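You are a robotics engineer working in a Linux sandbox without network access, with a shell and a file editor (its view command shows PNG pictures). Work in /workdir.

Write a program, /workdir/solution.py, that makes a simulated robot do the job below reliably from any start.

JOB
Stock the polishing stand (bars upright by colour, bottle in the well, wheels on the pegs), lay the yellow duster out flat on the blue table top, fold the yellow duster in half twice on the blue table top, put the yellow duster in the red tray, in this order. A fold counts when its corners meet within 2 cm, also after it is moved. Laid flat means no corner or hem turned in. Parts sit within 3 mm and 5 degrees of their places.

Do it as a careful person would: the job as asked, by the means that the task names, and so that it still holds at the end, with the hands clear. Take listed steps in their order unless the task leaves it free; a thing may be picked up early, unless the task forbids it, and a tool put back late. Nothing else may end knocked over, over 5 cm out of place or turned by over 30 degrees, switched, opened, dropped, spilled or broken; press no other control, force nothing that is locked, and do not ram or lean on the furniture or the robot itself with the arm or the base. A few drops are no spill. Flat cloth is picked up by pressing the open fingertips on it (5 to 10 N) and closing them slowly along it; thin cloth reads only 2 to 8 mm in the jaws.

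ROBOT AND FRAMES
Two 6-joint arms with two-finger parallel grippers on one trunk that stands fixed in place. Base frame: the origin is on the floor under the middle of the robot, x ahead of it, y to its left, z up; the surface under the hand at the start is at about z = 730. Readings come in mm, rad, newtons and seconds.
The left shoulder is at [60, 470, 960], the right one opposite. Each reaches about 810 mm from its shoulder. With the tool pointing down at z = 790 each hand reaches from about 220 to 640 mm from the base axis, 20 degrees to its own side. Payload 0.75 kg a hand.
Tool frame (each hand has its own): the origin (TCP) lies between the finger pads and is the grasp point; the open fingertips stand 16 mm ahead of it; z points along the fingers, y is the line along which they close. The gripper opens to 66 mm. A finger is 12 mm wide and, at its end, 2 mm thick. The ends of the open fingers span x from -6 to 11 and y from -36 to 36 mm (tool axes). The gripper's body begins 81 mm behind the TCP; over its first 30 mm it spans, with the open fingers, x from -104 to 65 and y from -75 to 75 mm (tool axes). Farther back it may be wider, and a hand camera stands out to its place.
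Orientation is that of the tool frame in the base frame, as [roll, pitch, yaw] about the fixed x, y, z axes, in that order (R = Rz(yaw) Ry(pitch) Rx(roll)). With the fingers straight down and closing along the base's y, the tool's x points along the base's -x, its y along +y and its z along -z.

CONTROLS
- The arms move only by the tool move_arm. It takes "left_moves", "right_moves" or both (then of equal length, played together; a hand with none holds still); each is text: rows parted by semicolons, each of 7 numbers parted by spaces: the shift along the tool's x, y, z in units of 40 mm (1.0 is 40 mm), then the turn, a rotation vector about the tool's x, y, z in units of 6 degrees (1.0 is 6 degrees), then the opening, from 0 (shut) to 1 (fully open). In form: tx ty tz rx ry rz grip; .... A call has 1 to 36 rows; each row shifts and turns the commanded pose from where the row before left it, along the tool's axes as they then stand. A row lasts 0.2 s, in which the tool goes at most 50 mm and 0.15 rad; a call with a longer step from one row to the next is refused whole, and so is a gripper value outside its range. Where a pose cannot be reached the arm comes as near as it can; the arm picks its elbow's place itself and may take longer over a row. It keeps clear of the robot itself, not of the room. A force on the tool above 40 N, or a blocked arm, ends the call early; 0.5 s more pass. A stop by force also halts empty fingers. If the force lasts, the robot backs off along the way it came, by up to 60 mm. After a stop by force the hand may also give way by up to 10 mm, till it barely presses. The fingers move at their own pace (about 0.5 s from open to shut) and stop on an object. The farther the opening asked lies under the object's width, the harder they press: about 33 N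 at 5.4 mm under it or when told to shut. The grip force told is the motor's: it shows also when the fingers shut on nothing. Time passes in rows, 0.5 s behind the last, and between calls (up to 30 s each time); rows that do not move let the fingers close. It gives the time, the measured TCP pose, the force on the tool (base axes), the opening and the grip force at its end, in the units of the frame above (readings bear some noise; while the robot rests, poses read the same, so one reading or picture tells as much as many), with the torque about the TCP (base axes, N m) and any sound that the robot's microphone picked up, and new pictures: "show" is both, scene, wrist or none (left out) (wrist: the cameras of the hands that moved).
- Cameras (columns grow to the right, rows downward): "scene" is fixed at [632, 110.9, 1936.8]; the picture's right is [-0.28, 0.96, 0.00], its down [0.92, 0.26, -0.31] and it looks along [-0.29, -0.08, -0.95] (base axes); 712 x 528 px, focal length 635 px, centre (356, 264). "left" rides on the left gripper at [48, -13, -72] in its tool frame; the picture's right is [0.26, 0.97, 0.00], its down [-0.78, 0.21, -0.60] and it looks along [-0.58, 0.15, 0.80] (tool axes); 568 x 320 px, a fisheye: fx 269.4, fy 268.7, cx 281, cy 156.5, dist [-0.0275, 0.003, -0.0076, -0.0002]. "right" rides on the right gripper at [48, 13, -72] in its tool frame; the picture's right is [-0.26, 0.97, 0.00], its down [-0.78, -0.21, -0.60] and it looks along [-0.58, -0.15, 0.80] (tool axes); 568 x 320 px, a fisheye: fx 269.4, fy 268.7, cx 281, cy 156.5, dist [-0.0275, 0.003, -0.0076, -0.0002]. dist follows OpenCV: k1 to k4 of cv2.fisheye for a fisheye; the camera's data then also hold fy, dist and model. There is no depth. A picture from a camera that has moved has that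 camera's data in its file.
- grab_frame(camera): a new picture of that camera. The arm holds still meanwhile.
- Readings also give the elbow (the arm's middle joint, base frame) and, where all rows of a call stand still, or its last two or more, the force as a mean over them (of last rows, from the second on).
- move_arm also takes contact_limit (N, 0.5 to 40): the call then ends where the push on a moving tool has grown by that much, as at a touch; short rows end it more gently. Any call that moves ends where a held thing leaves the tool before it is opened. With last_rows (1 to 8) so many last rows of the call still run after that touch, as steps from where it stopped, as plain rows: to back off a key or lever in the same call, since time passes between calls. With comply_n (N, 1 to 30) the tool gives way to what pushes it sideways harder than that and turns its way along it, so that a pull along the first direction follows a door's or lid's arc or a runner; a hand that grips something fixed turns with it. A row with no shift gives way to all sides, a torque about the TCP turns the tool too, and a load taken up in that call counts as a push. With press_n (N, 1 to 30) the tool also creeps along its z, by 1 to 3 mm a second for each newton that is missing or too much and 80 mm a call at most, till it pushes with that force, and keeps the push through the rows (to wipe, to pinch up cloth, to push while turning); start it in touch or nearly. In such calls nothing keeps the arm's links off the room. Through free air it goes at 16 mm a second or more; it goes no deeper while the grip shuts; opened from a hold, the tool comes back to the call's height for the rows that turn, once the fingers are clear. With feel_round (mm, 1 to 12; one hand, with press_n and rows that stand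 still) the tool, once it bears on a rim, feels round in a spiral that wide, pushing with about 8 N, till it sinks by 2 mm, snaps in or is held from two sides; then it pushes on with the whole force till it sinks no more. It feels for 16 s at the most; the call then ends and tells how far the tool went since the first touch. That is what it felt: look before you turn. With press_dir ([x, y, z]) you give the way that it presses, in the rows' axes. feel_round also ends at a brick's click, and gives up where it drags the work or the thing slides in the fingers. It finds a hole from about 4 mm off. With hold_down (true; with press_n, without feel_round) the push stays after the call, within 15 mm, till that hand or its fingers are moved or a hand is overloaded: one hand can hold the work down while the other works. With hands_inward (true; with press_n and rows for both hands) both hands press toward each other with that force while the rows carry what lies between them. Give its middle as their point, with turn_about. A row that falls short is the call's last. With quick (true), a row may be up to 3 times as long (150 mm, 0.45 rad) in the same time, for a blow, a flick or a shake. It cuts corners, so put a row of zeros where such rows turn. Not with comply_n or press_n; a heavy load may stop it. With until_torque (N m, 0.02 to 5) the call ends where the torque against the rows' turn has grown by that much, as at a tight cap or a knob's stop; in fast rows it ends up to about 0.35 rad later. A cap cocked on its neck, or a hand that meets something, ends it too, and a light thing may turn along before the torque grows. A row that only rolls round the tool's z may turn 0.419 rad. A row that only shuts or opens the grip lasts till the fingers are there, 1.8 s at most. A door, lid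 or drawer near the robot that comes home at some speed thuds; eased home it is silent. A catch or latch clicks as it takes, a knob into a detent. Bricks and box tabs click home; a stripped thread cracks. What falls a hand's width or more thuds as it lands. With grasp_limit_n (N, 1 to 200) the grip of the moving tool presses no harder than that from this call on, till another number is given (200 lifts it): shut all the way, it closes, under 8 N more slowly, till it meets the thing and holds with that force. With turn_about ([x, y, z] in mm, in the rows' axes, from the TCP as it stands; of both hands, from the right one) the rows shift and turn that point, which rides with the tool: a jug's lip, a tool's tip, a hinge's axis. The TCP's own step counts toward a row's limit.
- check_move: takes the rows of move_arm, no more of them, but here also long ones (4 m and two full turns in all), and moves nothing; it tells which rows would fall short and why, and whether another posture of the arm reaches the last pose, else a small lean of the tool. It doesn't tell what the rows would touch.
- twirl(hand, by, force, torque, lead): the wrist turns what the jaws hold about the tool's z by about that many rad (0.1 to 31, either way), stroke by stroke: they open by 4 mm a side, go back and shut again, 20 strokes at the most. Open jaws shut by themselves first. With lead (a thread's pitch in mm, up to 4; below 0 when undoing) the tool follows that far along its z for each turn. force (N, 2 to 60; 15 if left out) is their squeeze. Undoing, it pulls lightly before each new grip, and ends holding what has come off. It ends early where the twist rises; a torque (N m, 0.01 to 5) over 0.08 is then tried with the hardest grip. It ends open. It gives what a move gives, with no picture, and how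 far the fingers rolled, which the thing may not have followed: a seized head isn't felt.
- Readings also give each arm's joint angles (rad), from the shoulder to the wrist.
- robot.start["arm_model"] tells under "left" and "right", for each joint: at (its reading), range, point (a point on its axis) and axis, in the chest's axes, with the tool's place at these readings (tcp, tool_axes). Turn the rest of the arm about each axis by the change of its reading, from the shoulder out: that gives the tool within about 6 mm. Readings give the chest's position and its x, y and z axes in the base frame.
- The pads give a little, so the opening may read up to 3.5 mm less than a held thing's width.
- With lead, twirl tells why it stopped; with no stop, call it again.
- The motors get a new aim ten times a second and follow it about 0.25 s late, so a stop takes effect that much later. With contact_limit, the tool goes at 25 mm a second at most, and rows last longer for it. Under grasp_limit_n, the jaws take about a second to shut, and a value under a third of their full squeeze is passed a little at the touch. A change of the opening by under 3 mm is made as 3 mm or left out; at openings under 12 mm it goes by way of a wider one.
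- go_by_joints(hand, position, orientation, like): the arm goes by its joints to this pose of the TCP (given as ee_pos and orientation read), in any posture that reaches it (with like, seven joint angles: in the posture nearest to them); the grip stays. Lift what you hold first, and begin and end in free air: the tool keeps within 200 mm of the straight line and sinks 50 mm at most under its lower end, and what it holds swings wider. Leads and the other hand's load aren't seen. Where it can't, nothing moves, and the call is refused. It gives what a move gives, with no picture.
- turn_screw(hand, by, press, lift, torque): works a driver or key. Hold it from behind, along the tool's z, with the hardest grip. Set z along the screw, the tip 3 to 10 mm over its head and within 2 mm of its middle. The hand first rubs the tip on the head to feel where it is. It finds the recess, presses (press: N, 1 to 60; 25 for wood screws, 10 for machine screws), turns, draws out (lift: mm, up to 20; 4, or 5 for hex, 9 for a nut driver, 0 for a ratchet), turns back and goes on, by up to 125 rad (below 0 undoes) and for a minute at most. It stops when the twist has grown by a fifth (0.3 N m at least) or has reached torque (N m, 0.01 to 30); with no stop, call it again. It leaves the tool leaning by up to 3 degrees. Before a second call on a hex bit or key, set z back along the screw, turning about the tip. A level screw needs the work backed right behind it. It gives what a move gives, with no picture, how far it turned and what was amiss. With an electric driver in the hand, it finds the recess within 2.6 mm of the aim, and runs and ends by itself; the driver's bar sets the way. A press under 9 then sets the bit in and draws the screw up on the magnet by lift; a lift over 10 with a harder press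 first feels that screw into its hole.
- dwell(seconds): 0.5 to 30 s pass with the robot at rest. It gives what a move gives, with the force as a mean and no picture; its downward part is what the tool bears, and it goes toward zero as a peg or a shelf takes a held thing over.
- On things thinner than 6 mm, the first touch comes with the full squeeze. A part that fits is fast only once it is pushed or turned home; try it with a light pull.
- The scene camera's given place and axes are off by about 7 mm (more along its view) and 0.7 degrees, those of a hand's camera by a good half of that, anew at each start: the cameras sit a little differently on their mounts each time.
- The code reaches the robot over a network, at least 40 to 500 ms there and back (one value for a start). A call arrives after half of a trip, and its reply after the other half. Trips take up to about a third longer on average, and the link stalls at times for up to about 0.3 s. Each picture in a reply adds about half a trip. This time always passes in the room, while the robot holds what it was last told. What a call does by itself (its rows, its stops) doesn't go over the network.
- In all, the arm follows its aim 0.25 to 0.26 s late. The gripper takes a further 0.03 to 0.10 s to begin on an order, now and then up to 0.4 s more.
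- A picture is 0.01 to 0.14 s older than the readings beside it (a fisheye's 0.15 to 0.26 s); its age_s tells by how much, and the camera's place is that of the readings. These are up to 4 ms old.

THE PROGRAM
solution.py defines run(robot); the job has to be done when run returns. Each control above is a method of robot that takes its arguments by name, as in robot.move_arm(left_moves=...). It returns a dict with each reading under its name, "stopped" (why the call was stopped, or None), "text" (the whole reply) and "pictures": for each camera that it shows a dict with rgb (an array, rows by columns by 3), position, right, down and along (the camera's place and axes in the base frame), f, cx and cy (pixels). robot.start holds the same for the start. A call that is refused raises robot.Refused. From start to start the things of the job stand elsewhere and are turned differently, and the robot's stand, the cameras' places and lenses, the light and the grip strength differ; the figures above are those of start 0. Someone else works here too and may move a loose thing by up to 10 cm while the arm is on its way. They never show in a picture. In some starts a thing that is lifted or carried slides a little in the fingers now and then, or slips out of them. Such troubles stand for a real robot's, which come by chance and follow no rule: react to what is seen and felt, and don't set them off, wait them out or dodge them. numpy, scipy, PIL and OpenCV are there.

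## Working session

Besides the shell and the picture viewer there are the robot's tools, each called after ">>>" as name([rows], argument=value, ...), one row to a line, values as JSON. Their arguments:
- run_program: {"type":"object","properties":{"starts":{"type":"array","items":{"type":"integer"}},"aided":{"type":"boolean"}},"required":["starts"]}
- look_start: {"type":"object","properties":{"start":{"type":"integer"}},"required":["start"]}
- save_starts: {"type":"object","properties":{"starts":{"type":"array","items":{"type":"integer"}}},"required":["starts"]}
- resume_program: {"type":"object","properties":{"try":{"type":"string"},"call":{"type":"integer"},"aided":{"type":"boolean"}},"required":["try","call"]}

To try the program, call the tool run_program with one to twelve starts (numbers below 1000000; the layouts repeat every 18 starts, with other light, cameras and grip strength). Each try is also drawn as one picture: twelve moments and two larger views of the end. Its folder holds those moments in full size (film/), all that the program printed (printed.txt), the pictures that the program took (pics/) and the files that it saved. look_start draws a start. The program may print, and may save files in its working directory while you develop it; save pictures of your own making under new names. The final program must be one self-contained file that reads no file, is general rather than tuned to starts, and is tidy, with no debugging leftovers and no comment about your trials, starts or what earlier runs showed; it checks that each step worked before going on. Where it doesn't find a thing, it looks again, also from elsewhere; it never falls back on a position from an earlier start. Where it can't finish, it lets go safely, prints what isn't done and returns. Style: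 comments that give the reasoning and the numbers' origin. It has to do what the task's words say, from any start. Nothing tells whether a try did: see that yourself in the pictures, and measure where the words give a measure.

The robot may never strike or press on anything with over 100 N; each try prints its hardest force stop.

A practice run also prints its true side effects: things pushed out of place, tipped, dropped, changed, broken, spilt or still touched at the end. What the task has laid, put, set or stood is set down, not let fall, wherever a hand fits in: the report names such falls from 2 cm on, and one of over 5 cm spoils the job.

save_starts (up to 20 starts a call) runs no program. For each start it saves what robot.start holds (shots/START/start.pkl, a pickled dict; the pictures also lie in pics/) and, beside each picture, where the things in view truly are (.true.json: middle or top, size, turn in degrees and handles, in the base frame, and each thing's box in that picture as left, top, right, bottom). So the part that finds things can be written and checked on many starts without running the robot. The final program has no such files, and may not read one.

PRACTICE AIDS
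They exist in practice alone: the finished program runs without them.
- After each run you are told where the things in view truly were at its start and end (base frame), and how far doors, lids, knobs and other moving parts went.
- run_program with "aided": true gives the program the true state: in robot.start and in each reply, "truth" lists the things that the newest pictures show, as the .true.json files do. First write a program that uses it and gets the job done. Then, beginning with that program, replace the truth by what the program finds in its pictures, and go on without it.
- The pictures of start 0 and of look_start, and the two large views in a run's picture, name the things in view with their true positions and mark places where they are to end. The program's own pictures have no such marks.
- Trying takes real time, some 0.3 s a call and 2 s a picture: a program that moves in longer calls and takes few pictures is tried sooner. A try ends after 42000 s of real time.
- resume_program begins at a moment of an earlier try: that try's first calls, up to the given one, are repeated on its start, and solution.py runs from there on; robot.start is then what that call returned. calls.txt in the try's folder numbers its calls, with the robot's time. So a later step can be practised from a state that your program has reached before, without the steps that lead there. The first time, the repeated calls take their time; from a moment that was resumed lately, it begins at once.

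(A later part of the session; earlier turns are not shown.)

View /workdir/v/a.png

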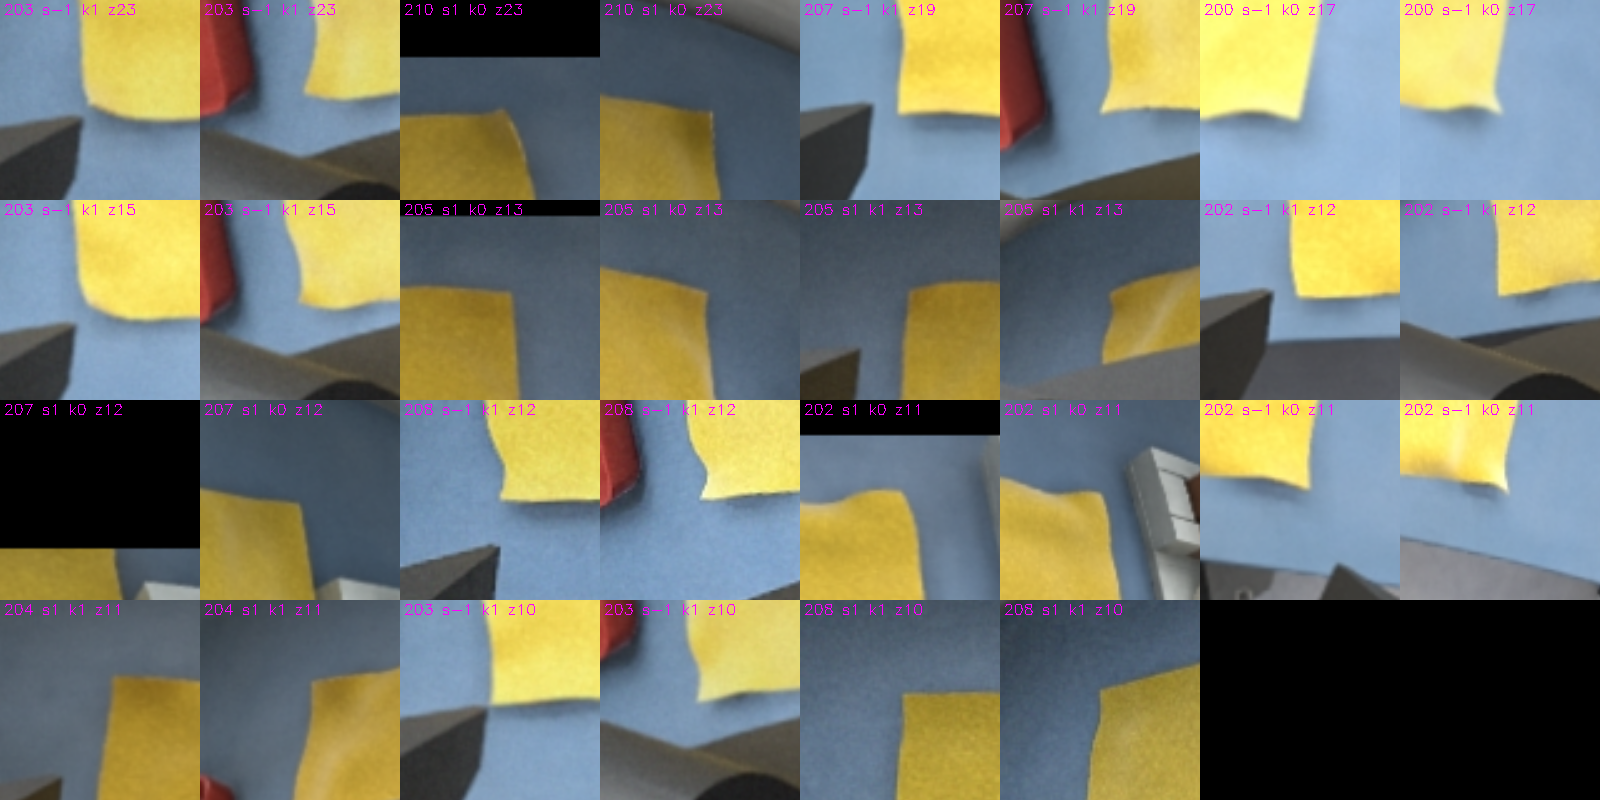

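```bash
cd /workdir/dev && cat > t139.py <<'E'
from t123 import *
for T in TS:
    w=world(T); cols=w.obstacles(); print(T,'bed',w.bed,'lane',np.round(w.lane),'stand x',w.stand(box_points(*STAND_BOX))[:,0].min().round(),w.stand(box_points(*STAND_BOX))[:,0].max().round())
    o=[]
    for f in (X,-X,Y,-Y):
        for a in w.arms:
            p=w.gazing(a,at(w.bed,130),at(w.bed+37*f,0),np.r_[left_of(f),0]); o.append('%s%s %.2f/%d/%d'%(a.name[0],f.astype(int),a.room(p),cols.clearance(p(hand_points(6))),wrap(heading_of(p)-bearing(a,p.p))/DEG))
    print('  ',' '.join(o), p(PINCH)[2].round())
    for s in ((1,-1),(1,1)):
      out=unit(np.array(s,float)); o=[]
      for short in (12,20,30):
        spot=w.bed+146*np.array(s)-(2*short+15)*out+33*out
        for a in w.arms:
            n=len(w.pinch_options(a,spot,left_of(out),range(-45,46,15),66)); ob=w.obstacles; w.obstacles=lambda:type('C',(),{'clearance':lambda s,p:99})(); m=len(w.pinch_options(a,spot,left_of(out),range(-45,46,15),66)); w.obstacles=ob
            o.append('%d%s %d/%d'%(short,a.name[0],n,m))
      print('   ',s,o)
E
python3 t139.py; grep -h -B1 "unroll out of reach" ../runs/16[5-9]_*/out.txt | grep IRON | cut -c1-70 | head -30; grep -n "def fly" -A45 ../src/45_room.py
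```

```text
(493, 230) bed [418.7 227.5] lane [ 47. 418.] stand x 466.0 591.0
   l[1 0] 0.52/121/16 r[1 0] -0.27/116/-44 l[-1  0] 0.25/81/-157 r[-1  0] -0.27/76/128 l[0 1] 0.60/117/104 r[0 1] -0.27/116/40 l[ 0 -1] 0.55/115/-66 r[ 0 -1] -0.27/103/-136 772.0
    (1, -1) ['12l 4/16', '12r 0/0', '20l 8/26', '20r 0/0', '30l 50/56', '30r 0/0']
    (1, 1) ['12l 86/113', '12r 0/0', '20l 97/118', '20r 0/0', '30l 104/116', '30r 0/0']
(493, 180) bed [418.7 177.5] lane [ -3. 368.] stand x 466.0 591.0
   l[1 0] 0.45/121/21 r[1 0] -0.27/116/-42 l[-1  0] 0.34/81/-152 r[-1  0] -0.27/76/130 l[0 1] 0.60/117/109 r[0 1] -0.27/116/42 l[ 0 -1] 0.46/115/-61 r[ 0 -1] -0.27/103/-134 772.0
    (1, -1) ['12l 0/0', '12r 0/0', '20l 0/4', '20r 0/0', '30l 18/18', '30r 0/0']
    (1, 1) ['12l 73/97', '12r 0/0', '20l 83/98', '20r 0/0', '30l 92/101', '30r 0/0']
(493, 80) bed [418.7  77.5] lane [-103.  268.] stand x 466.0 591.0
   l[1 0] 0.22/121/29 r[1 0] -0.27/116/-38 l[-1  0] 0.42/81/-143 r[-1  0] -0.27/76/134 l[0 1] 0.43/117/119 r[0 1] -0.27/116/46 l[ 0 -1] 0.20/115/-54 r[ 0 -1] -0.27/103/-129 772.0
    (1, -1) ['12l 0/0', '12r 0/25', '20l 0/0', '20r 0/27', '30l 0/0', '30r 10/29']
    (1, 1) ['12l 60/78', '12r 0/0', '20l 67/79', '20r 0/0', '30l 73/79', '30r 0/0']
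(442, 30) bed [412.   27.5] lane [-153.  218.] stand x 415.0 540.0
   l[1 0] 0.04/77/33 r[1 0] -0.27/71/-36 l[-1  0] 0.30/75/-139 r[-1  0] 0.09/70/136 l[0 1] 0.33/117/123 r[0 1] -0.27/116/47 l[ 0 -1] -0.03/86/-50 r[ 0 -1] 0.17/92/-127 772.0
    (1, -1) ['12l 0/0', '12r 0/48', '20l 0/0', '20r 0/48', '30l 0/0', '30r 12/53']
    (1, 1) ['12l 40/69', '12r 0/0', '20l 49/68', '20r 0/0', '30l 58/69', '30r 0/0']
(442, 130) bed [412.  127.5] lane [-53. 318.] stand x 415.0 540.0
   l[1 0] 0.37/77/25 r[1 0] -0.27/71/-41 l[-1  0] 0.43/75/-147 r[-1  0] -0.27/70/131 l[0 1] 0.54/117/115 r[0 1] -0.27/116/43 l[ 0 -1] 0.37/86/-57 r[ 0 -1] -0.27/92/-132 772.0
    (1, -1) ['12l 0/0', '12r 0/8', '20l 0/0', '20r 0/9', '30l 0/0', '30r 0/9']
    (1, 1) ['12l 45/92', '12r 0/0', '20l 59/92', '20r 0/0', '30l 70/93', '30r 0/0']
(393, 30) bed [412.   27.5] lane [-153.  218.] stand x 366.0 491.0
   l[1 0] 0.04/28/33 r[1 0] -0.27/22/-36 l[-1  0] 0.30/75/-139 r[-1  0] 0.09/70/136 l[0 1] 0.33/91/123 r[0 1] -0.27/100/47 l[ 0 -1] -0.03/73/-50 r[ 0 -1] 0.17/83/-127 772.0
    (1, -1) ['12l 0/0', '12r 0/48', '20l 0/0', '20r 0/48', '30l 0/0', '30r 9/53']
    (1, 1) ['12l 4/69', '12r 0/0', '20l 6/68', '20r 0/0', '30l 11/69', '30r 0/0']
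(393, 80) bed [412.   77.5] lane [-103.  268.] stand x 366.0 491.0
   l[1 0] 0.24/28/29 r[1 0] -0.27/22/-38 l[-1  0] 0.43/75/-143 r[-1  0] -0.27/70/133 l[0 1] 0.45/91/119 r[0 1] -0.27/100/45 l[ 0 -1] 0.22/73/-53 r[ 0 -1] -0.27/83/-129 772.0
    (1, -1) ['12l 0/0', '12r 0/30', '20l 0/0', '20r 0/33', '30l 0/0', '30r 6/33']
    (1, 1) ['12l 1/80', '12r 0/0', '20l 2/82', '20r 0/0', '30l 10/82', '30r 0/0']
[250 592s 802w] IRON [553.3  -5.4] 15.58
[269 657s 963w] IRON [552.9 -15.1] 15.87
[238 563s 736w] IRON [581.7 -77.7] 11.98
[266 656s 1501w] IRON [558.9 -29.5] 20.05
[289 725s 1682w] IRON [567.4  -8.4] 20.84
[329 736s 1606w] IRON [556.1  21.2] 12.92
[453 1118s 1977w] IRON [553. -85.] 15.32
[471 1185s 2096w] IRON [550.5 -69.5] 16.22
[530 1328s 2460w] IRON [554.5 -26.2] 24.79
[549 1393s 2629w] IRON [553.1 -25.2] 24.90
[596 1536s 2877w] IRON [554.2 -41.6] 10.54
[371 886s 1550w] IRON [ 558.6 -121.1] 12.48
[627 1645s 3006w] IRON [571.  162.3] 10.07
[321 707s 1121w] IRON [553.8  -2.1] 10.53
[345 783s 1257w] IRON [543.3 -34.8] 16.25
[369 844s 1415w] IRON [545.7 -28.6] 16.08
65:    def fly(self, arm, goal, load=np.zeros((0, 3)), opening=None, but=None):
66-        """Swing to a goal, by the lowest arc that keeps the hand and its load (tool frame) clear."""
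67-        columns, here = self.obstacles(but), arm.pose
68-        points = np.vstack([hand_points(max(arm.width, opening or 0)), load])
69-        enough = min(15.0, columns.clearance(here(points)) - 3, columns.clearance(goal(points)) - 3)
70-        ways = []
71-        for height in (0, FLIGHT + 10, FLIGHT + 50, FLIGHT + 100):
72-            a, b = (pose.raised(max(0.0, TABLE_Z + height - pose(points)[:, 2].min())) for pose in (here, goal))
73-            path = (line(here, a) if a.p[2] > here.p[2] else []) + arm.swing(b, a)
74-            path += line(b, goal) if b.p[2] > goal.p[2] else []
75-            ways.append((min(columns.clearance(pose(points)) for pose in path), path))
76-            if ways[-1][0] > enough:
77-                break
78-        return self.play({arm: max(ways, key=lambda way: way[0])[1]}, None if opening is None else {arm: opening})
```

```bash
cd /workdir/dev && cat > t140.py <<'E'
from t137 import *
from scipy.ndimage import median_filter
def measure(cloth,corner,out,h,dbg):
    near=cloth.free&(norm(cloth.outline-corner)<60); P=cloth.outline
    tip=P[near][np.argmax(P[near]@out)]
    bend=cross(unit(P-np.roll(P,2,0)),unit(np.roll(P,-2,0)-P))
    tips=list(P[near&(norm(P-tip)<40)&(bend>0.6)&(bend>=np.roll(bend,1))&(bend>=np.roll(bend,-1))])+[tip]
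    ins=[rot_z(t*135*DEG)[:2,:2]@out for t in (1,-1)]; top=tip.copy(); txt=''; sp=[]
    depths,along,slopes=np.arange(-20,55,0.5),np.arange(-11,11.1,1),np.arange(-0.6,0.61,0.06)
    for inward,way in (ins,ins[::-1]):
        pts=tip+(depths[:,None,None,None]+(slopes[:,None]*along)[...,None])*inward+(26+along[:,None])*way
        rgb=cloth.view.colours(cloth.view.project(np.concatenate([pts,np.full((*pts.shape[:3],1),730+h)],3)))
        I=np.log(rgb[...,:2].mean(3)+4)
        g=np.gradient(I,axis=0); g=np.median(g,2) if 0 else g.mean(2); r=np.abs(g-median_filter(g,(13,1))); R=r.max(1)
        pk=[k for k in range(3,len(R)-3) if R[k]==R[max(0,k-3):k+4].max() and R[k]>0.005]
        txt+=' | '+' '.join('%d:%d'%(depths[k],R[k]*1000) for k in pk)+' n%.1f'%(np.median(R[80:])*1000)
        pk=[k for k in pk if R[k]>0.007]; k=pk[-1]
        top=top+(depths[k]-12*slopes[r[k].argmax()])*inward; sp.append(depths[k]-depths[pk[0]])
    T=np.array(tips+[top]); dbg+=[T,txt]
    return norm(T[:,None]-T).max(),max(sp)
if __name__=='__main__':
  ims=[];labels=[]
  for name,v,c,out,a in cases(*sys.argv[1:2]):
    rgb,E,D,axes=edges(v,c,out); g=norm(a[:,None]-a).max(); dbg=[]; m=measure(cloth_in(v,5),c,out,5,dbg)
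    im=rgb.clip(0,255).astype(np.uint8).copy(); dots(im,((dbg[0]-c)@axes[:2]*2+60)[:,::-1],1,r=2)
    ims+=[im]; labels+=['%s g%d m%d/%d'%(name,g,*m)]; print(labels[-1],dbg[1])
  show(ims,5,1.6,labels)
E
python3 t140.py
```

```text
201 441 g15 m21/18  | -9:12 -4:190 0:25 3:47 10:6 15:5 45:5 n2.4 | -13:5 -4:141 -1:34 1:47 5:14 9:55 14:7 22:5 n2.4
202 534 g87 m67/59  | -15:14 -11:25 -6:291 -3:76 -1:117 22:5 28:6 31:5 37:68 44:42 n5.4 | -6:21 -1:121 2:8 18:6 22:7 25:10 28:10 30:10 33:11 39:7 43:5 46:5 n5.7
203 321 g19 m17/22  | -16:11 -8:168 -4:41 0:187 3:19 6:20 n1.7 | -1:18 2:105 n1.7
204 286 g11 m18/21  | -3:16 0:276 5:57 14:5 16:6 18:7 21:5 23:5 52:5 n3.6 | -2:134 4:11 10:5 14:5 24:5 29:5 n3.0
205 413 g22 m2/16  | -16:10 -9:270 -4:35 0:133 10:5 n3.2 | -10:6 -2:267 3:6 7:5 21:6 27:5 38:5 n3.4
205 532 g52 m60/50  | 2:176 8:15 16:114 20:20 22:17 28:13 40:9 43:8 n4.8 | -17:28 -10:17 -2:48 0:50 11:5 26:8 32:44 n3.8
205 676 g16 m20/26  | -6:9 -4:11 0:100 2:49 5:20 17:5 46:5 n2.9 | -4:11 0:245 7:6 16:6 22:8 35:5 44:5 50:5 n3.6
206 327 g20 m32/34  | -18:5 -4:16 -1:249 8:10 11:13 15:7 17:7 21:5 26:10 30:7 39:5 44:6 n3.8 | -15:5 -9:21 -6:179 0:60 5:33 11:43 17:5 20:5 23:5 n3.1
206 463 g26 m42/38  | -16:5 -13:5 1:261 4:59 15:5 18:6 36:5 39:5 n3.4 | -15:195 -10:58 -7:151 -2:65 2:8 6:6 8:5 13:5 15:5 17:5 23:8 52:5 n3.3
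206 721 g35 m36/31  | -11:7 -4:13 -1:260 3:48 8:9 11:8 18:7 20:7 27:6 34:5 50:6 n3.5 | -13:213 -9:19 -3:44 3:7 6:11 10:8 12:29 16:40 23:6 27:5 30:5 35:6 n3.3
207 319 g32 m22/14  | -13:13 -8:143 -4:43 1:256 n1.5 | -10:10 -8:12 -3:293 n1.2
208 585 g47 m34/28  | -6:222 0:20 5:35 8:91 13:40 15:72 22:6 n1.6 | -16:59 -12:50 -10:22 -7:18 -4:17 2:101 5:107 12:9 n1.8
209 374 g23 m5/23  | -18:20 -15:19 -12:18 -9:18 -4:34 -1:182 5:166 18:5 38:5 n2.4 | -5:12 -1:248 13:6 16:5 n2.3
210 448 g21 m22/26  | -8:263 -5:22 -2:21 2:48 10:5 29:5 33:5 36:5 38:6 45:5 n3.3 | -16:5 -11:9 -5:177 -1:23 3:47 5:81 11:5 13:7 15:7 28:5 30:5 49:6 n3.3
```

View /workdir/v/a.png

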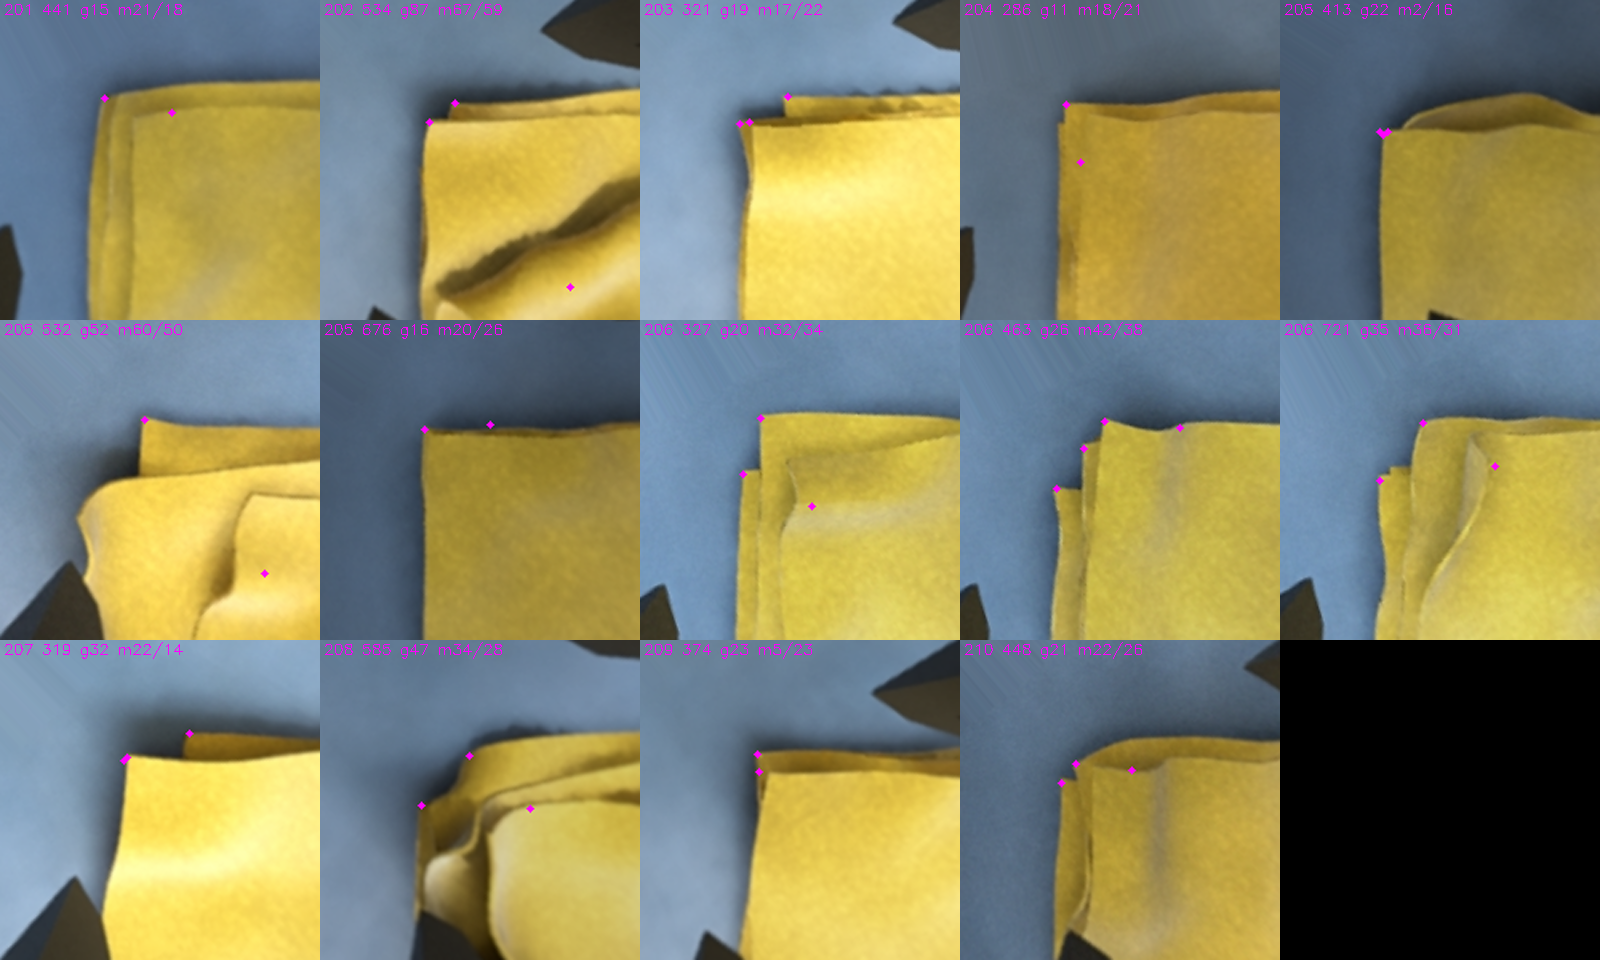

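```bash
cd /workdir && cp -r src /tmp/src_169 && python3 - <<'E'
import re
def sub(f,a,b):
    s=open(f).read(); assert s.count(a)==1,(f,a,s.count(a)); open(f,'w').write(s.replace(a,b))
def between(f,a,b,new):
    s=open(f).read(); i=s.index(a); j=s.index(b,i); open(f,'w').write(s[:i]+new+s[j:])
sub('src/00_head.py','gaussian_filter1d, map_coordinates','gaussian_filter1d, map_coordinates, median_filter')
C='src/55_cloth.py'
sub(C,'''        self.view = view
        contours''','''        self.view, self.height = view, height
        contours''')
sub(C,'''

def sides_of(corners):''','''
    def tip(self, corner, out):
        """The outline's point, near where a corner is expected, that lies farthest `out`."""
        near = self.outline[self.free & (norm(self.outline - corner) < 70)]
        if not len(near):
            raise Lost
        return near[np.argmax(near @ out)]

    def flare(self, corner, out):
        """How far that tip lies beyond the point where its hems would meet."""
        tip = self.tip(corner, out)
        near = self.outline[self.free & (np.abs(norm(self.outline - tip) - 70) < 38)]
        legs = [near[side * cross(out, near - tip) > 0] for side in (1, -1)]
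        if min(map(len, legs)) < 12:
            return 0.0
        return (tip - meeting(*((leg.mean(0), np.linalg.svd(leg - leg.mean(0))[2][0]) for leg in legs))) @ out

    def top_edge(self, tip, inward, along):
        """How far `inward` from a tip the last sharp edge runs along that side. It is the top layer's hem."""
        depths, slopes, steps = np.arange(-20, 55, 0.5), np.arange(-0.6, 0.61, 0.06), np.arange(-11, 12)
        offsets = (depths[:, None, None] + slopes[:, None] * steps)[..., None] * np.r_[inward, 0] + (26 + steps[:, None]) * np.r_[along, 0]
        light = np.log(self.view.colours(self.view.project(at(tip, self.height) + offsets))[..., :2].mean(3) + 4)
        change = np.gradient(light.mean(2), axis=0)
        sharp = np.abs(change - median_filter(change, (13, 1)))      # a bulge's shading changes slowly
        best = sharp.max(1)
        # The weave makes up to 0.01, a hem 0.013 to 0.1.
        k = max((k for k in range(3, len(depths) - 3) if best[k] == best[k - 3:k + 4].max() > 0.012), default=best.argmax())
        return depths[k] - 12 * slopes[sharp[k].argmax()]

    def corner_gap(self, corner, out):
        """How far apart the tips of the layers lie at a corner, as far as they show."""
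        points, tip = self.outline, self.tip(corner, out)
        bends = cross(unit(points - np.roll(points, 2, 0)), unit(np.roll(points, -2, 0) - points))
        sharp = (bends > 0.6) & (bends >= np.roll(bends, 1)) & (bends >= np.roll(bends, -1))
        legs = [rot_z(turn * DEG)[:2, :2] @ out for turn in (135, -135)]
        top = tip + sum(self.top_edge(tip, inward, along) * inward for inward, along in itertools.permutations(legs))
        found = np.vstack([tip, top, points[sharp & self.free & (norm(points - tip) < 40)]])
        self.found = found  # dbg
        return norm(found[:, None] - found).max()


def sides_of(corners):''')
F='src/80_fold.py'; D='src/70_duster.py'
between(F,'    def gazing(','    def spine_place(','')
sub(D,'''    def right_reach(self, points):''','''    def gazing(self, arm, eye, target, rightward):
        """The pose whose camera is at `eye`, has the picture's right toward `rightward`, and sees `target`
        half way between the fingertips and the picture's top."""
        sight = unit(target - eye)
        right = unit(rightward - rightward @ sight * sight)
        return Pose(eye, np.c_[right, np.cross(sight, right), sight] @ rot((-21 * DEG, 0, 0))) * self.mount(arm).inv()

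    def duster_from(self, arm, pose, opening, height):
        """The duster's outline in a picture that a hand takes from this pose."""
        self.park(self.other(arm))
        self.fly(arm, pose, opening=opening)
        cloth = cloth_in(self.look(arm), height)
        if not cloth:
            raise Lost
        return cloth

    def corner_flares(self, cloth):
        """A row for the near hem and one for the far, each with the flare of its right and its left corner as seen from low
        over the duster's middle. From there a corner that stands up seems longer, and one that is turned in shorter."""
        middle, ahead, _ = cloth.frame()
        flares = []
        for way in (-ahead, ahead):
            pose = self.gazing(self.left, at(middle, 125), at(middle + 55 * way, 0), np.r_[left_of(way), 0])
            seen = self.duster_from(self.left, pose, 18, 2)
            flares.append([seen.flare(middle + SIDE / 2 * out, unit(out)) for out in (way - left_of(ahead), way + left_of(ahead))])
            note("FLARE VIEW", [seen.view.number], np.round(middle, 1).tolist(), np.round(way, 3).tolist(), np.array(flares[-1]))
        self.park(self.left)
        return np.array(flares)

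    def right_reach(self, points):''')
sub(D,'''                # A corner that has been ironed open stands up a little, and so looks shorter.
                flat = cloth.flat(BLUNT + 4 * done.endswith(("I", "S")))
                if flat and (done.endswith("S") or not len(cloth.slack_corners())):
                    note("FLAT")
                    return cloth
''','''                # A corner that has been ironed open stands up a little, and from above looks as if it were turned in.
                flat = cloth.flat(BLUNT + 4 * done.endswith(("I", "S")))
                if flat and (done.endswith("S") or not len(cloth.slack_corners())):
                    note("FLAT")
                    self.flares = self.corner_flares(cloth)
                    flat = cloth.flat(BLUNT) or self.flares.min() > -BLUNT
                    if flat:
                        return cloth
                    note("NOT FLAT AFTER ALL")
''')
sub(D,'''    moves_left = 60                     # it takes about ten to spread it, but luck varies widely
''','''    moves_left = 120                    # it takes about ten to spread it once, but luck varies widely
    flares = None                       # those of its corners as it last lay flat
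''')
sub(F,'OVERHANG = 24.0 ','OVERHANG = 26.0 ')
sub(F,'''        return np.array([x, self.rim_before((x + 60 * side, 0))[1] + OVERHANG + RAMP_LOSS - HALF])''',
'''        sag = 8 * (side < 0)            # so far out, the hands fall short to the right
        return np.array([x, self.rim_before((x + 60 * side, 0))[1] + OVERHANG + RAMP_LOSS + sag - HALF])''')
between(F,'    def choose_side(','    def fold_first(','''    def choose_side(self):
        """Decide which half is to come on top. A creased corner that stands up does little harm there, but underneath
        it is tucked in, the left one most easily. Else it is the far half, since the hands then work nearer by."""
        near, far = (self.flares * (0.6, 1)).max(1).clip(0)
        in_reach = self.right_reach(self.spine_place(-1) - (HALF - 13) * Y) < 707
        self.open_side = -1 if in_reach and near > far + 5 else 1

''')
sub(F,'self.choose_side(cloth)','self.choose_side()')
between(F,'''        # The second fold's bend takes more of the outer''','        pair = self.best_pair(','''        # The bends of both folds take more of the half that comes to lie underneath, and the right hand falls 4 mm short.
        right, left = right + (5 + side) * ahead, left + 3 * side * ahead
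        across = unit(left - right)
        centre, width = cloth.chord((left + right) / 2, across, 24)
''')
sub(F,'TRAY_FLOOR + 2.5','TRAY_FLOOR + 5.5')
between(F,'        widths = closing(GAPE, 7)','        # The end may sag','''        # The lower finger is over the rim before the jaws are shut.
        widths = np.r_[GAPE, GAPE - 4, closing(GAPE, 7)]
        self.play({arm: [hand(11, TRAY_RIM + min(5, 9 * k - 9), width) for k, width in enumerate(widths)]}, {arm: widths})
        self.check_hold(arm)
        if arm.width < 2.1:             # two layers read more
            note("ONE LAYER", arm.width)
            raise Lost
''')
sub(F,'''        # The arc is 2 mm slack, lest it drag the lower half, and ends 1 mm far, since the end creeps back as it is let go.
        radius, goal = HALF - depth - 2, at(hinge - (HALF - depth + 1) * left, 20)
''','''        radius = HALF - depth - 2       # a little slack, lest the lower half be dragged
        goal = at(hinge - radius * left, 20)
''')
sub(F,'''    open_side = 1                       # 1 if the folded duster's hems face away from the robot, else -1
''','''    open_side = 1                       # 1 if the folded duster's hems face away from the robot, else -1
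    misfolds = 0
''')
s=open(F).read(); i=s.index('    def fold_and_stow(')
s=s[:i]+'''    def close_gap(self, cloth, end, height):
        """How far apart the layers' corners lie at the open edge's right (`end` -1) or left (1) end, by a close look."""
        corners = cloth.rectangle()
        corner = corners[np.argmax(corners @ (self.open_side, end))]
        ahead = cloth.frame()[1]
        out, columns, options = unit(self.open_side * ahead + end * left_of(ahead)), self.obstacles(), []
        target, sight = at(corner - 15 * out, height), unit(np.r_[0.36 * out, 1])       # a little from outside, to see under the hems
        for arm, distance, roll in itertools.product(self.arms, (150, 190, 230), np.arange(0, 360, 15) * DEG):
            pose = self.gazing(arm, target + distance * sight, target, rot_z(roll)[:, 0])
            points = pose(hand_points(FULL_OPEN))
            if (arm.room(pose) > 0.05 and columns.clearance(points) > 15 and points[:, 2].min() > target[2] + 35
                    and abs(wrap(heading_of(pose) - bearing(arm, pose.p))) < 150 * DEG):
                options.append((distance / 100 + np.arccos(-pose.R[2, 2]) + 0.3 * (arm is self.right), arm, pose))
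        if not options:
            return 0.0
        seen = self.duster_from(*min(options, key=lambda option: option[0])[1:], FULL_OPEN, height)
        note("PACKET", [seen.view.number], np.round(corner, 1).tolist(), np.round(out, 3).tolist(), [float(height)], seen.corner_gap(corner, out))
        return seen.corner_gap(corner, out)

    def corners_meet(self, cloth, most):
        """Whether they do within so many mm. Every try creases the duster more, so each one is judged less strictly."""
        ends = [(1, TRAY_RIM + 2)] * cloth.folded(SIDE) + [(-1, cloth.height - LAYER)]
        try:
            return all(self.close_gap(cloth, *end) < most + self.misfolds / 2 for end in ends)
        except Failed:
            return False
        finally:
            self.release()

    def fold_and_stow(self, cloth):
        """Take the flat duster through both folds and into the tray. False if it has to be spread anew."""
        # Each step, the height at which the outline then lies, the tests for the states before and after it, and
        # the gap that may then show between corners. Their heights differ too, which takes the rest of the 2 cm.
        for step, height, unchanged, worked, gap in ((self.fold_first, 2 * LAYER, self.is_flat, self.is_strip, 17),
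                                                     (self.fold_second, 3 * LAYER, self.is_strip, self.is_packet, 19),
                                                     (self.into_tray, 3 * LAYER + TRAY_FLOOR, self.is_packet, self.is_stowed, 18)):
            for _ in range(4):
                with suppress(Failed):  # the picture tells what has come of it
                    step(cloth)
                self.release()
                cloth = self.duster(height)
                report(self, step.__name__, cloth, worked(cloth))  # dbg
                if worked(cloth) or not unchanged(cloth):
                    break
            if not (worked(cloth) and self.corners_meet(cloth, gap)):
                self.misfolds += 1
                return False
        return True
'''
open(F,'w').write(s)
E
sed -i 's/\[(1, TRAY_RIM + 2)\] \* cloth.folded(SIDE)/[(1, TRAY_RIM + 2)] * int(cloth.folded(SIDE))/' src/80_fold.py
grep -n "def park" -A22 src/*.py; grep -n "def look" -A32 src/30_world.py; cat dev/dry.py; grep -n "TRAY_FLOOR\b.*=" src/*.py | head -3
```

```text
src/30_world.py:210:    def park(self, *arms):
src/30_world.py-211-        """Beside the shoulders the hands hide nothing of the table from above."""
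src/30_world.py-212-        paths = {}
src/30_world.py-213-        for arm in arms or self.arms:
src/30_world.py-214-            outward = np.sign(arm.shoulder[1])
src/30_world.py-215-            goal = Pose(arm.shoulder + (215, outward * 170, 10), hand_turn(outward * 20 * DEG))
src/30_world.py-216-            for pose in (goal, arm.pose.toward(goal, 0.5).raised(100), arm.pose.raised(100)):
src/30_world.py-217-                if arm.strayed:
src/30_world.py-218-                    note("STRAYED", arm.name)
src/30_world.py-219-                    self.regain_posture(arm, pose)
src/30_world.py-220-            if norm(arm.pose.p - goal.p) > 40:
src/30_world.py-221-                paths[arm] = arm.swing(goal)
src/30_world.py-222-        if paths and not self.play(paths):
src/30_world.py-223-            for arm in paths:
src/30_world.py-224-                was = arm.aim_R  # dbg
src/30_world.py-225-                arm.find_aim()
src/30_world.py-226-                if norm(rotvec(was @ arm.aim_R.T)) > 0.015: note("AIM", arm.name, rotvec(was @ arm.aim_R.T) * 1000)  # dbg
src/30_world.py-227-
src/30_world.py-228-    def blue_middle(self, view):
src/30_world.py-229-        """The table's middle by the blue in the scene camera's picture, good to 1 cm. The platform may hide the
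src/30_world.py-230-        near edge, so the distance is taken from the far one, of which the last 9 mm don't show as blue."""
src/30_world.py-231-        blue = blobs((norm(view.chroma - view.reference) < 0.09) & view.clear, 5000)
src/30_world.py-232-        if not blue:
114:    def look(self, arm=None):
115-        """A new picture from an arm's camera, or from the scene camera."""
116-        name = arm.name if arm else "scene"
117-        picture = self.robot.grab_frame(camera=name)["pictures"][name]
118-        read_q = arm.read_q if arm else None
119-        view = View(picture, self.camera_pose(arm, read_q, self.errors))
120-        view.arm, view.read_q = arm, read_q
121-        if arm:
122-            rows, columns = np.indices(view.clear.shape)
123-            view.clear = np.hypot(columns - view.lens.centre[0], rows - view.lens.centre[1]) < 265   # the lens's rim
124-            for body in finger_bodies(arm.width):
125-                view.cover(arm.pose(body), 3)
126-        else:
127-            for body in arm_bodies(self.left) + arm_bodies(self.right):
128-                view.cover(body, 0)
129-            view.cover(box_points(-240, PLATFORM_X, -590, 590, PLATFORM_Z - 60, PLATFORM_Z), 0)
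130-        if name not in self.references:
131-            self.references[name] = view.table_chroma(self.over_table(view.spots(), -10))
132-        view.reference = self.references[name]
133-        return view
134-
135-    def over_table(self, points, margin=0.0):
136-        """Which points lie over the blue top, widened by `margin`; till that is found, right ahead."""
137-        if "table" not in self.given:
138-            return (np.abs(points[..., :2] - (450, 100)) < (200, 400)).all(-1)
139-        return (np.abs(self.table.inv()(points)[..., :2]) < TABLE_HALF + margin).all(-1)
140-
141-    def seen_from(self, view, thing, errors=None):
142-        """The camera's pose in a thing's frame."""
143-        errors = errors or self.errors
144-        if thing == "fingers":
145-            return self.mount(view.arm, errors)
146-        return self.thing_pose(thing, errors).inv() * self.camera_pose(view.arm, view.read_q, errors)
"""dry run helpers: restore a checkpoint with a fake robot that follows paths exactly"""
from off import *
import types
def restore(path):
    w=Folder.__new__(Folder); w.left=Arm.__new__(Arm); w.right=Arm.__new__(Arm); w.arms=(w.left,w.right); w.sightings=[]
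    class U(pickle.Unpickler):
        def persistent_load(s,i): return Pose(i[1],i[2]) if i[0]=='Pose' else getattr(w,i[1]) if i[0]=='Arm' else Part(i[1],Pose(i[2],i[3])) if i[0]=='Part' else None
    d=U(open(path,'rb')).load(); w.__dict__.update(d['w'])
    for k,v in d['arms'].items(): getattr(w,k).__dict__.update(v)
    for a in w.arms: a.senses = np.where([1, 0, 0, 1, 0, 1], -np.sign(a.shoulder[1]), 1); a.strayed = False
    w.truth=d['truth']; w.log=[]
    def play(paths,openings=None,pressing=False,**o):
        for arm,path in paths.items():
            qs=np.array([arm.q]+[arm.solve(p) for p in path]); jump=np.abs(np.diff(qs,axis=0)).max()
            if jump>0.5: print('   JUMP',arm.name,jump.round(2))
            arm.read_q=arm.solve(path[-1])-arm.offset
            if openings and arm in openings: arm.width=arm.opening=max(2.5,np.atleast_1d(openings[arm])[-1])
        w.log.append(paths)
    def still(openings,rows=1,**o):
        for arm,v in openings.items(): arm.width=arm.opening=max(2.5,np.atleast_1d(v)[-1])
    w.play=play; w.hold_still=still; w.press=lambda arm,f,way: play({arm:[arm.pose.raised(-9)]})
    return w
def note(*a):
    if a[0] not in ('pressed','pinched') or (a[0]=='pressed' and VERB): print('  ',*[('%.2f'%x if isinstance(x,float) else x) for x in a])
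VERB=False
lib.note=note
import traceback; lib.traceback=traceback
src/40_parts.py:12:TRAY_HALF, TRAY_RIM, TRAY_FLOOR = 105.0, 25.0, 4.0
```

```bash
cd /workdir && python3 - <<'E'
def sub(f,a,b):
    s=open(f).read(); assert s.count(a)==1,(f,a,s.count(a)); open(f,'w').write(s.replace(a,b))
sub('src/70_duster.py','not done.endswith("I"):','not done.endswith(("I", "IS")):')
sub('src/80_fold.py','''        except Failed:
            return False
        finally:''','''        except Failed:                  # then the neat outline has to do
            return True
        finally:''')
sub('src/80_fold.py','''        if not options:
            return 0.0
''','''        if not options:
            raise Lost
''')
E
python3 dev/seq.py 169 | cut -c1-420
```

```text
200 31T42R43W44T41T66R62T48T40W58W97I98L91L88F74I74L98I99S101 FLAT!!!!95L!42T32T37T!38T!38T44T22T48T39T29T30T44
201 30T49W74F!55I55W!54T74F!42R41W60R62W97I98S100 FLAT21T23T21T24T57T38T39T50R49W63T61T40T42T44T41T53W77
202 29T49W69F79L101I101S102 FLAT100 FLAT!41T39R47W58F82L101I101S102 FLAT55R53W58R57T50T42T33T60T50R51W!48T48
203 29T45W72F81I81L100I101S102 FLAT65L!63T51T45T34T39W62W74F100I99S101 FLAT91F99I98S101 FLAT98S101 FLAT93
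204 24T46W56F85L100 FLAT49L44L42T40T50W87L97I97L94I96O!96L96L92F!90I91L90O!89L87F74L93I93L!93
205 30T42W60R58W!60W77L87I90F78I78L99S102 FLAT51L96I97L100I100 FLAT31W33T58W94I94L98 FLAT
206 32T52W87I87L100 FLAT46W48F74L101I101S102 FLAT!25T23R23W37R37W60L97I98S101 FLAT57L99 FLAT46
207 31T49R51W75L80F98I98S100 FLAT27T25R24T38T43T45W50R51T32W26T35T48T34W51L!49W97I97S100 FLAT!!!!49
208 26T39T38T47W57F75L91I91L91I92O64I64L101S102 FLAT44R44W99I99L98I98O59I58W99S101 FLAT!27T49W!49W50W!26
209 29T!32W54R54T45W52L!53W97I98S101 FLAT33R35W56W100I99L98I98O53L99I100L99I99O60I60W98I98L96L88L95I96O63
210 28T34T51T52T47T47T43T40W!41W!41T56W61L!43T61L100I100S103 FLAT!46T56T50W40T45T39T39T50T74L101I100L102I103 FLAT38
211 32T58W!59W!60T49W59R63L95I95L93I93O!93I94L83F65I65L99I99S101 FLAT!!!!100I100S102 FLAT!100I100S101 FLAT!!!!41W96
```

```bash
cd /workdir/dev && cat > t141.py <<'E'
from off import *
import re
ims=[];labels=[]
for d in sorted(glob.glob('/workdir/runs/%s_*'%sys.argv[1])):
    L=open(d+'/out.txt').read().split('\n'); V=sorted(int(re.findall(r'v(\d+).pkl',f)[0]) for f in glob.glob(d+'/v*.pkl'))
    for i,l in enumerate(L):
        if 'UNFOLDED' in l:
            n=int(l[1:].split()[0]); w=[x.split()[-1] for x in L[i-9:i] if 'pinched' in x]
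            for m in ([v for v in V if v<=n][-1:]+[v for v in V if v>n][:1]+V[-1:])[:2]:
                v=load(d+'/v%03d.pkl'%m); c=cloth_in(v); p=v.project(at(c.middle,0)); R=55 if m<=n and c.area<.35*SIDE**2 else 100; s=100/R
                ims.append(cv2.warpAffine(v.rgb,np.array([[s,0,-s*(p[0]-R)],[0,s,-s*(p[1]-R)]]),(200,200))); labels.append('%s %d %s %s'%(d[-3:],m,l.split('UNFOLDED')[1],'/'.join(x[:3] for x in w)) if m<=n else '%d'%(100*c.area/SIDE**2))
show(ims,8,1,labels)
E
python3 t141.py 169
```

```text
(no output)
```

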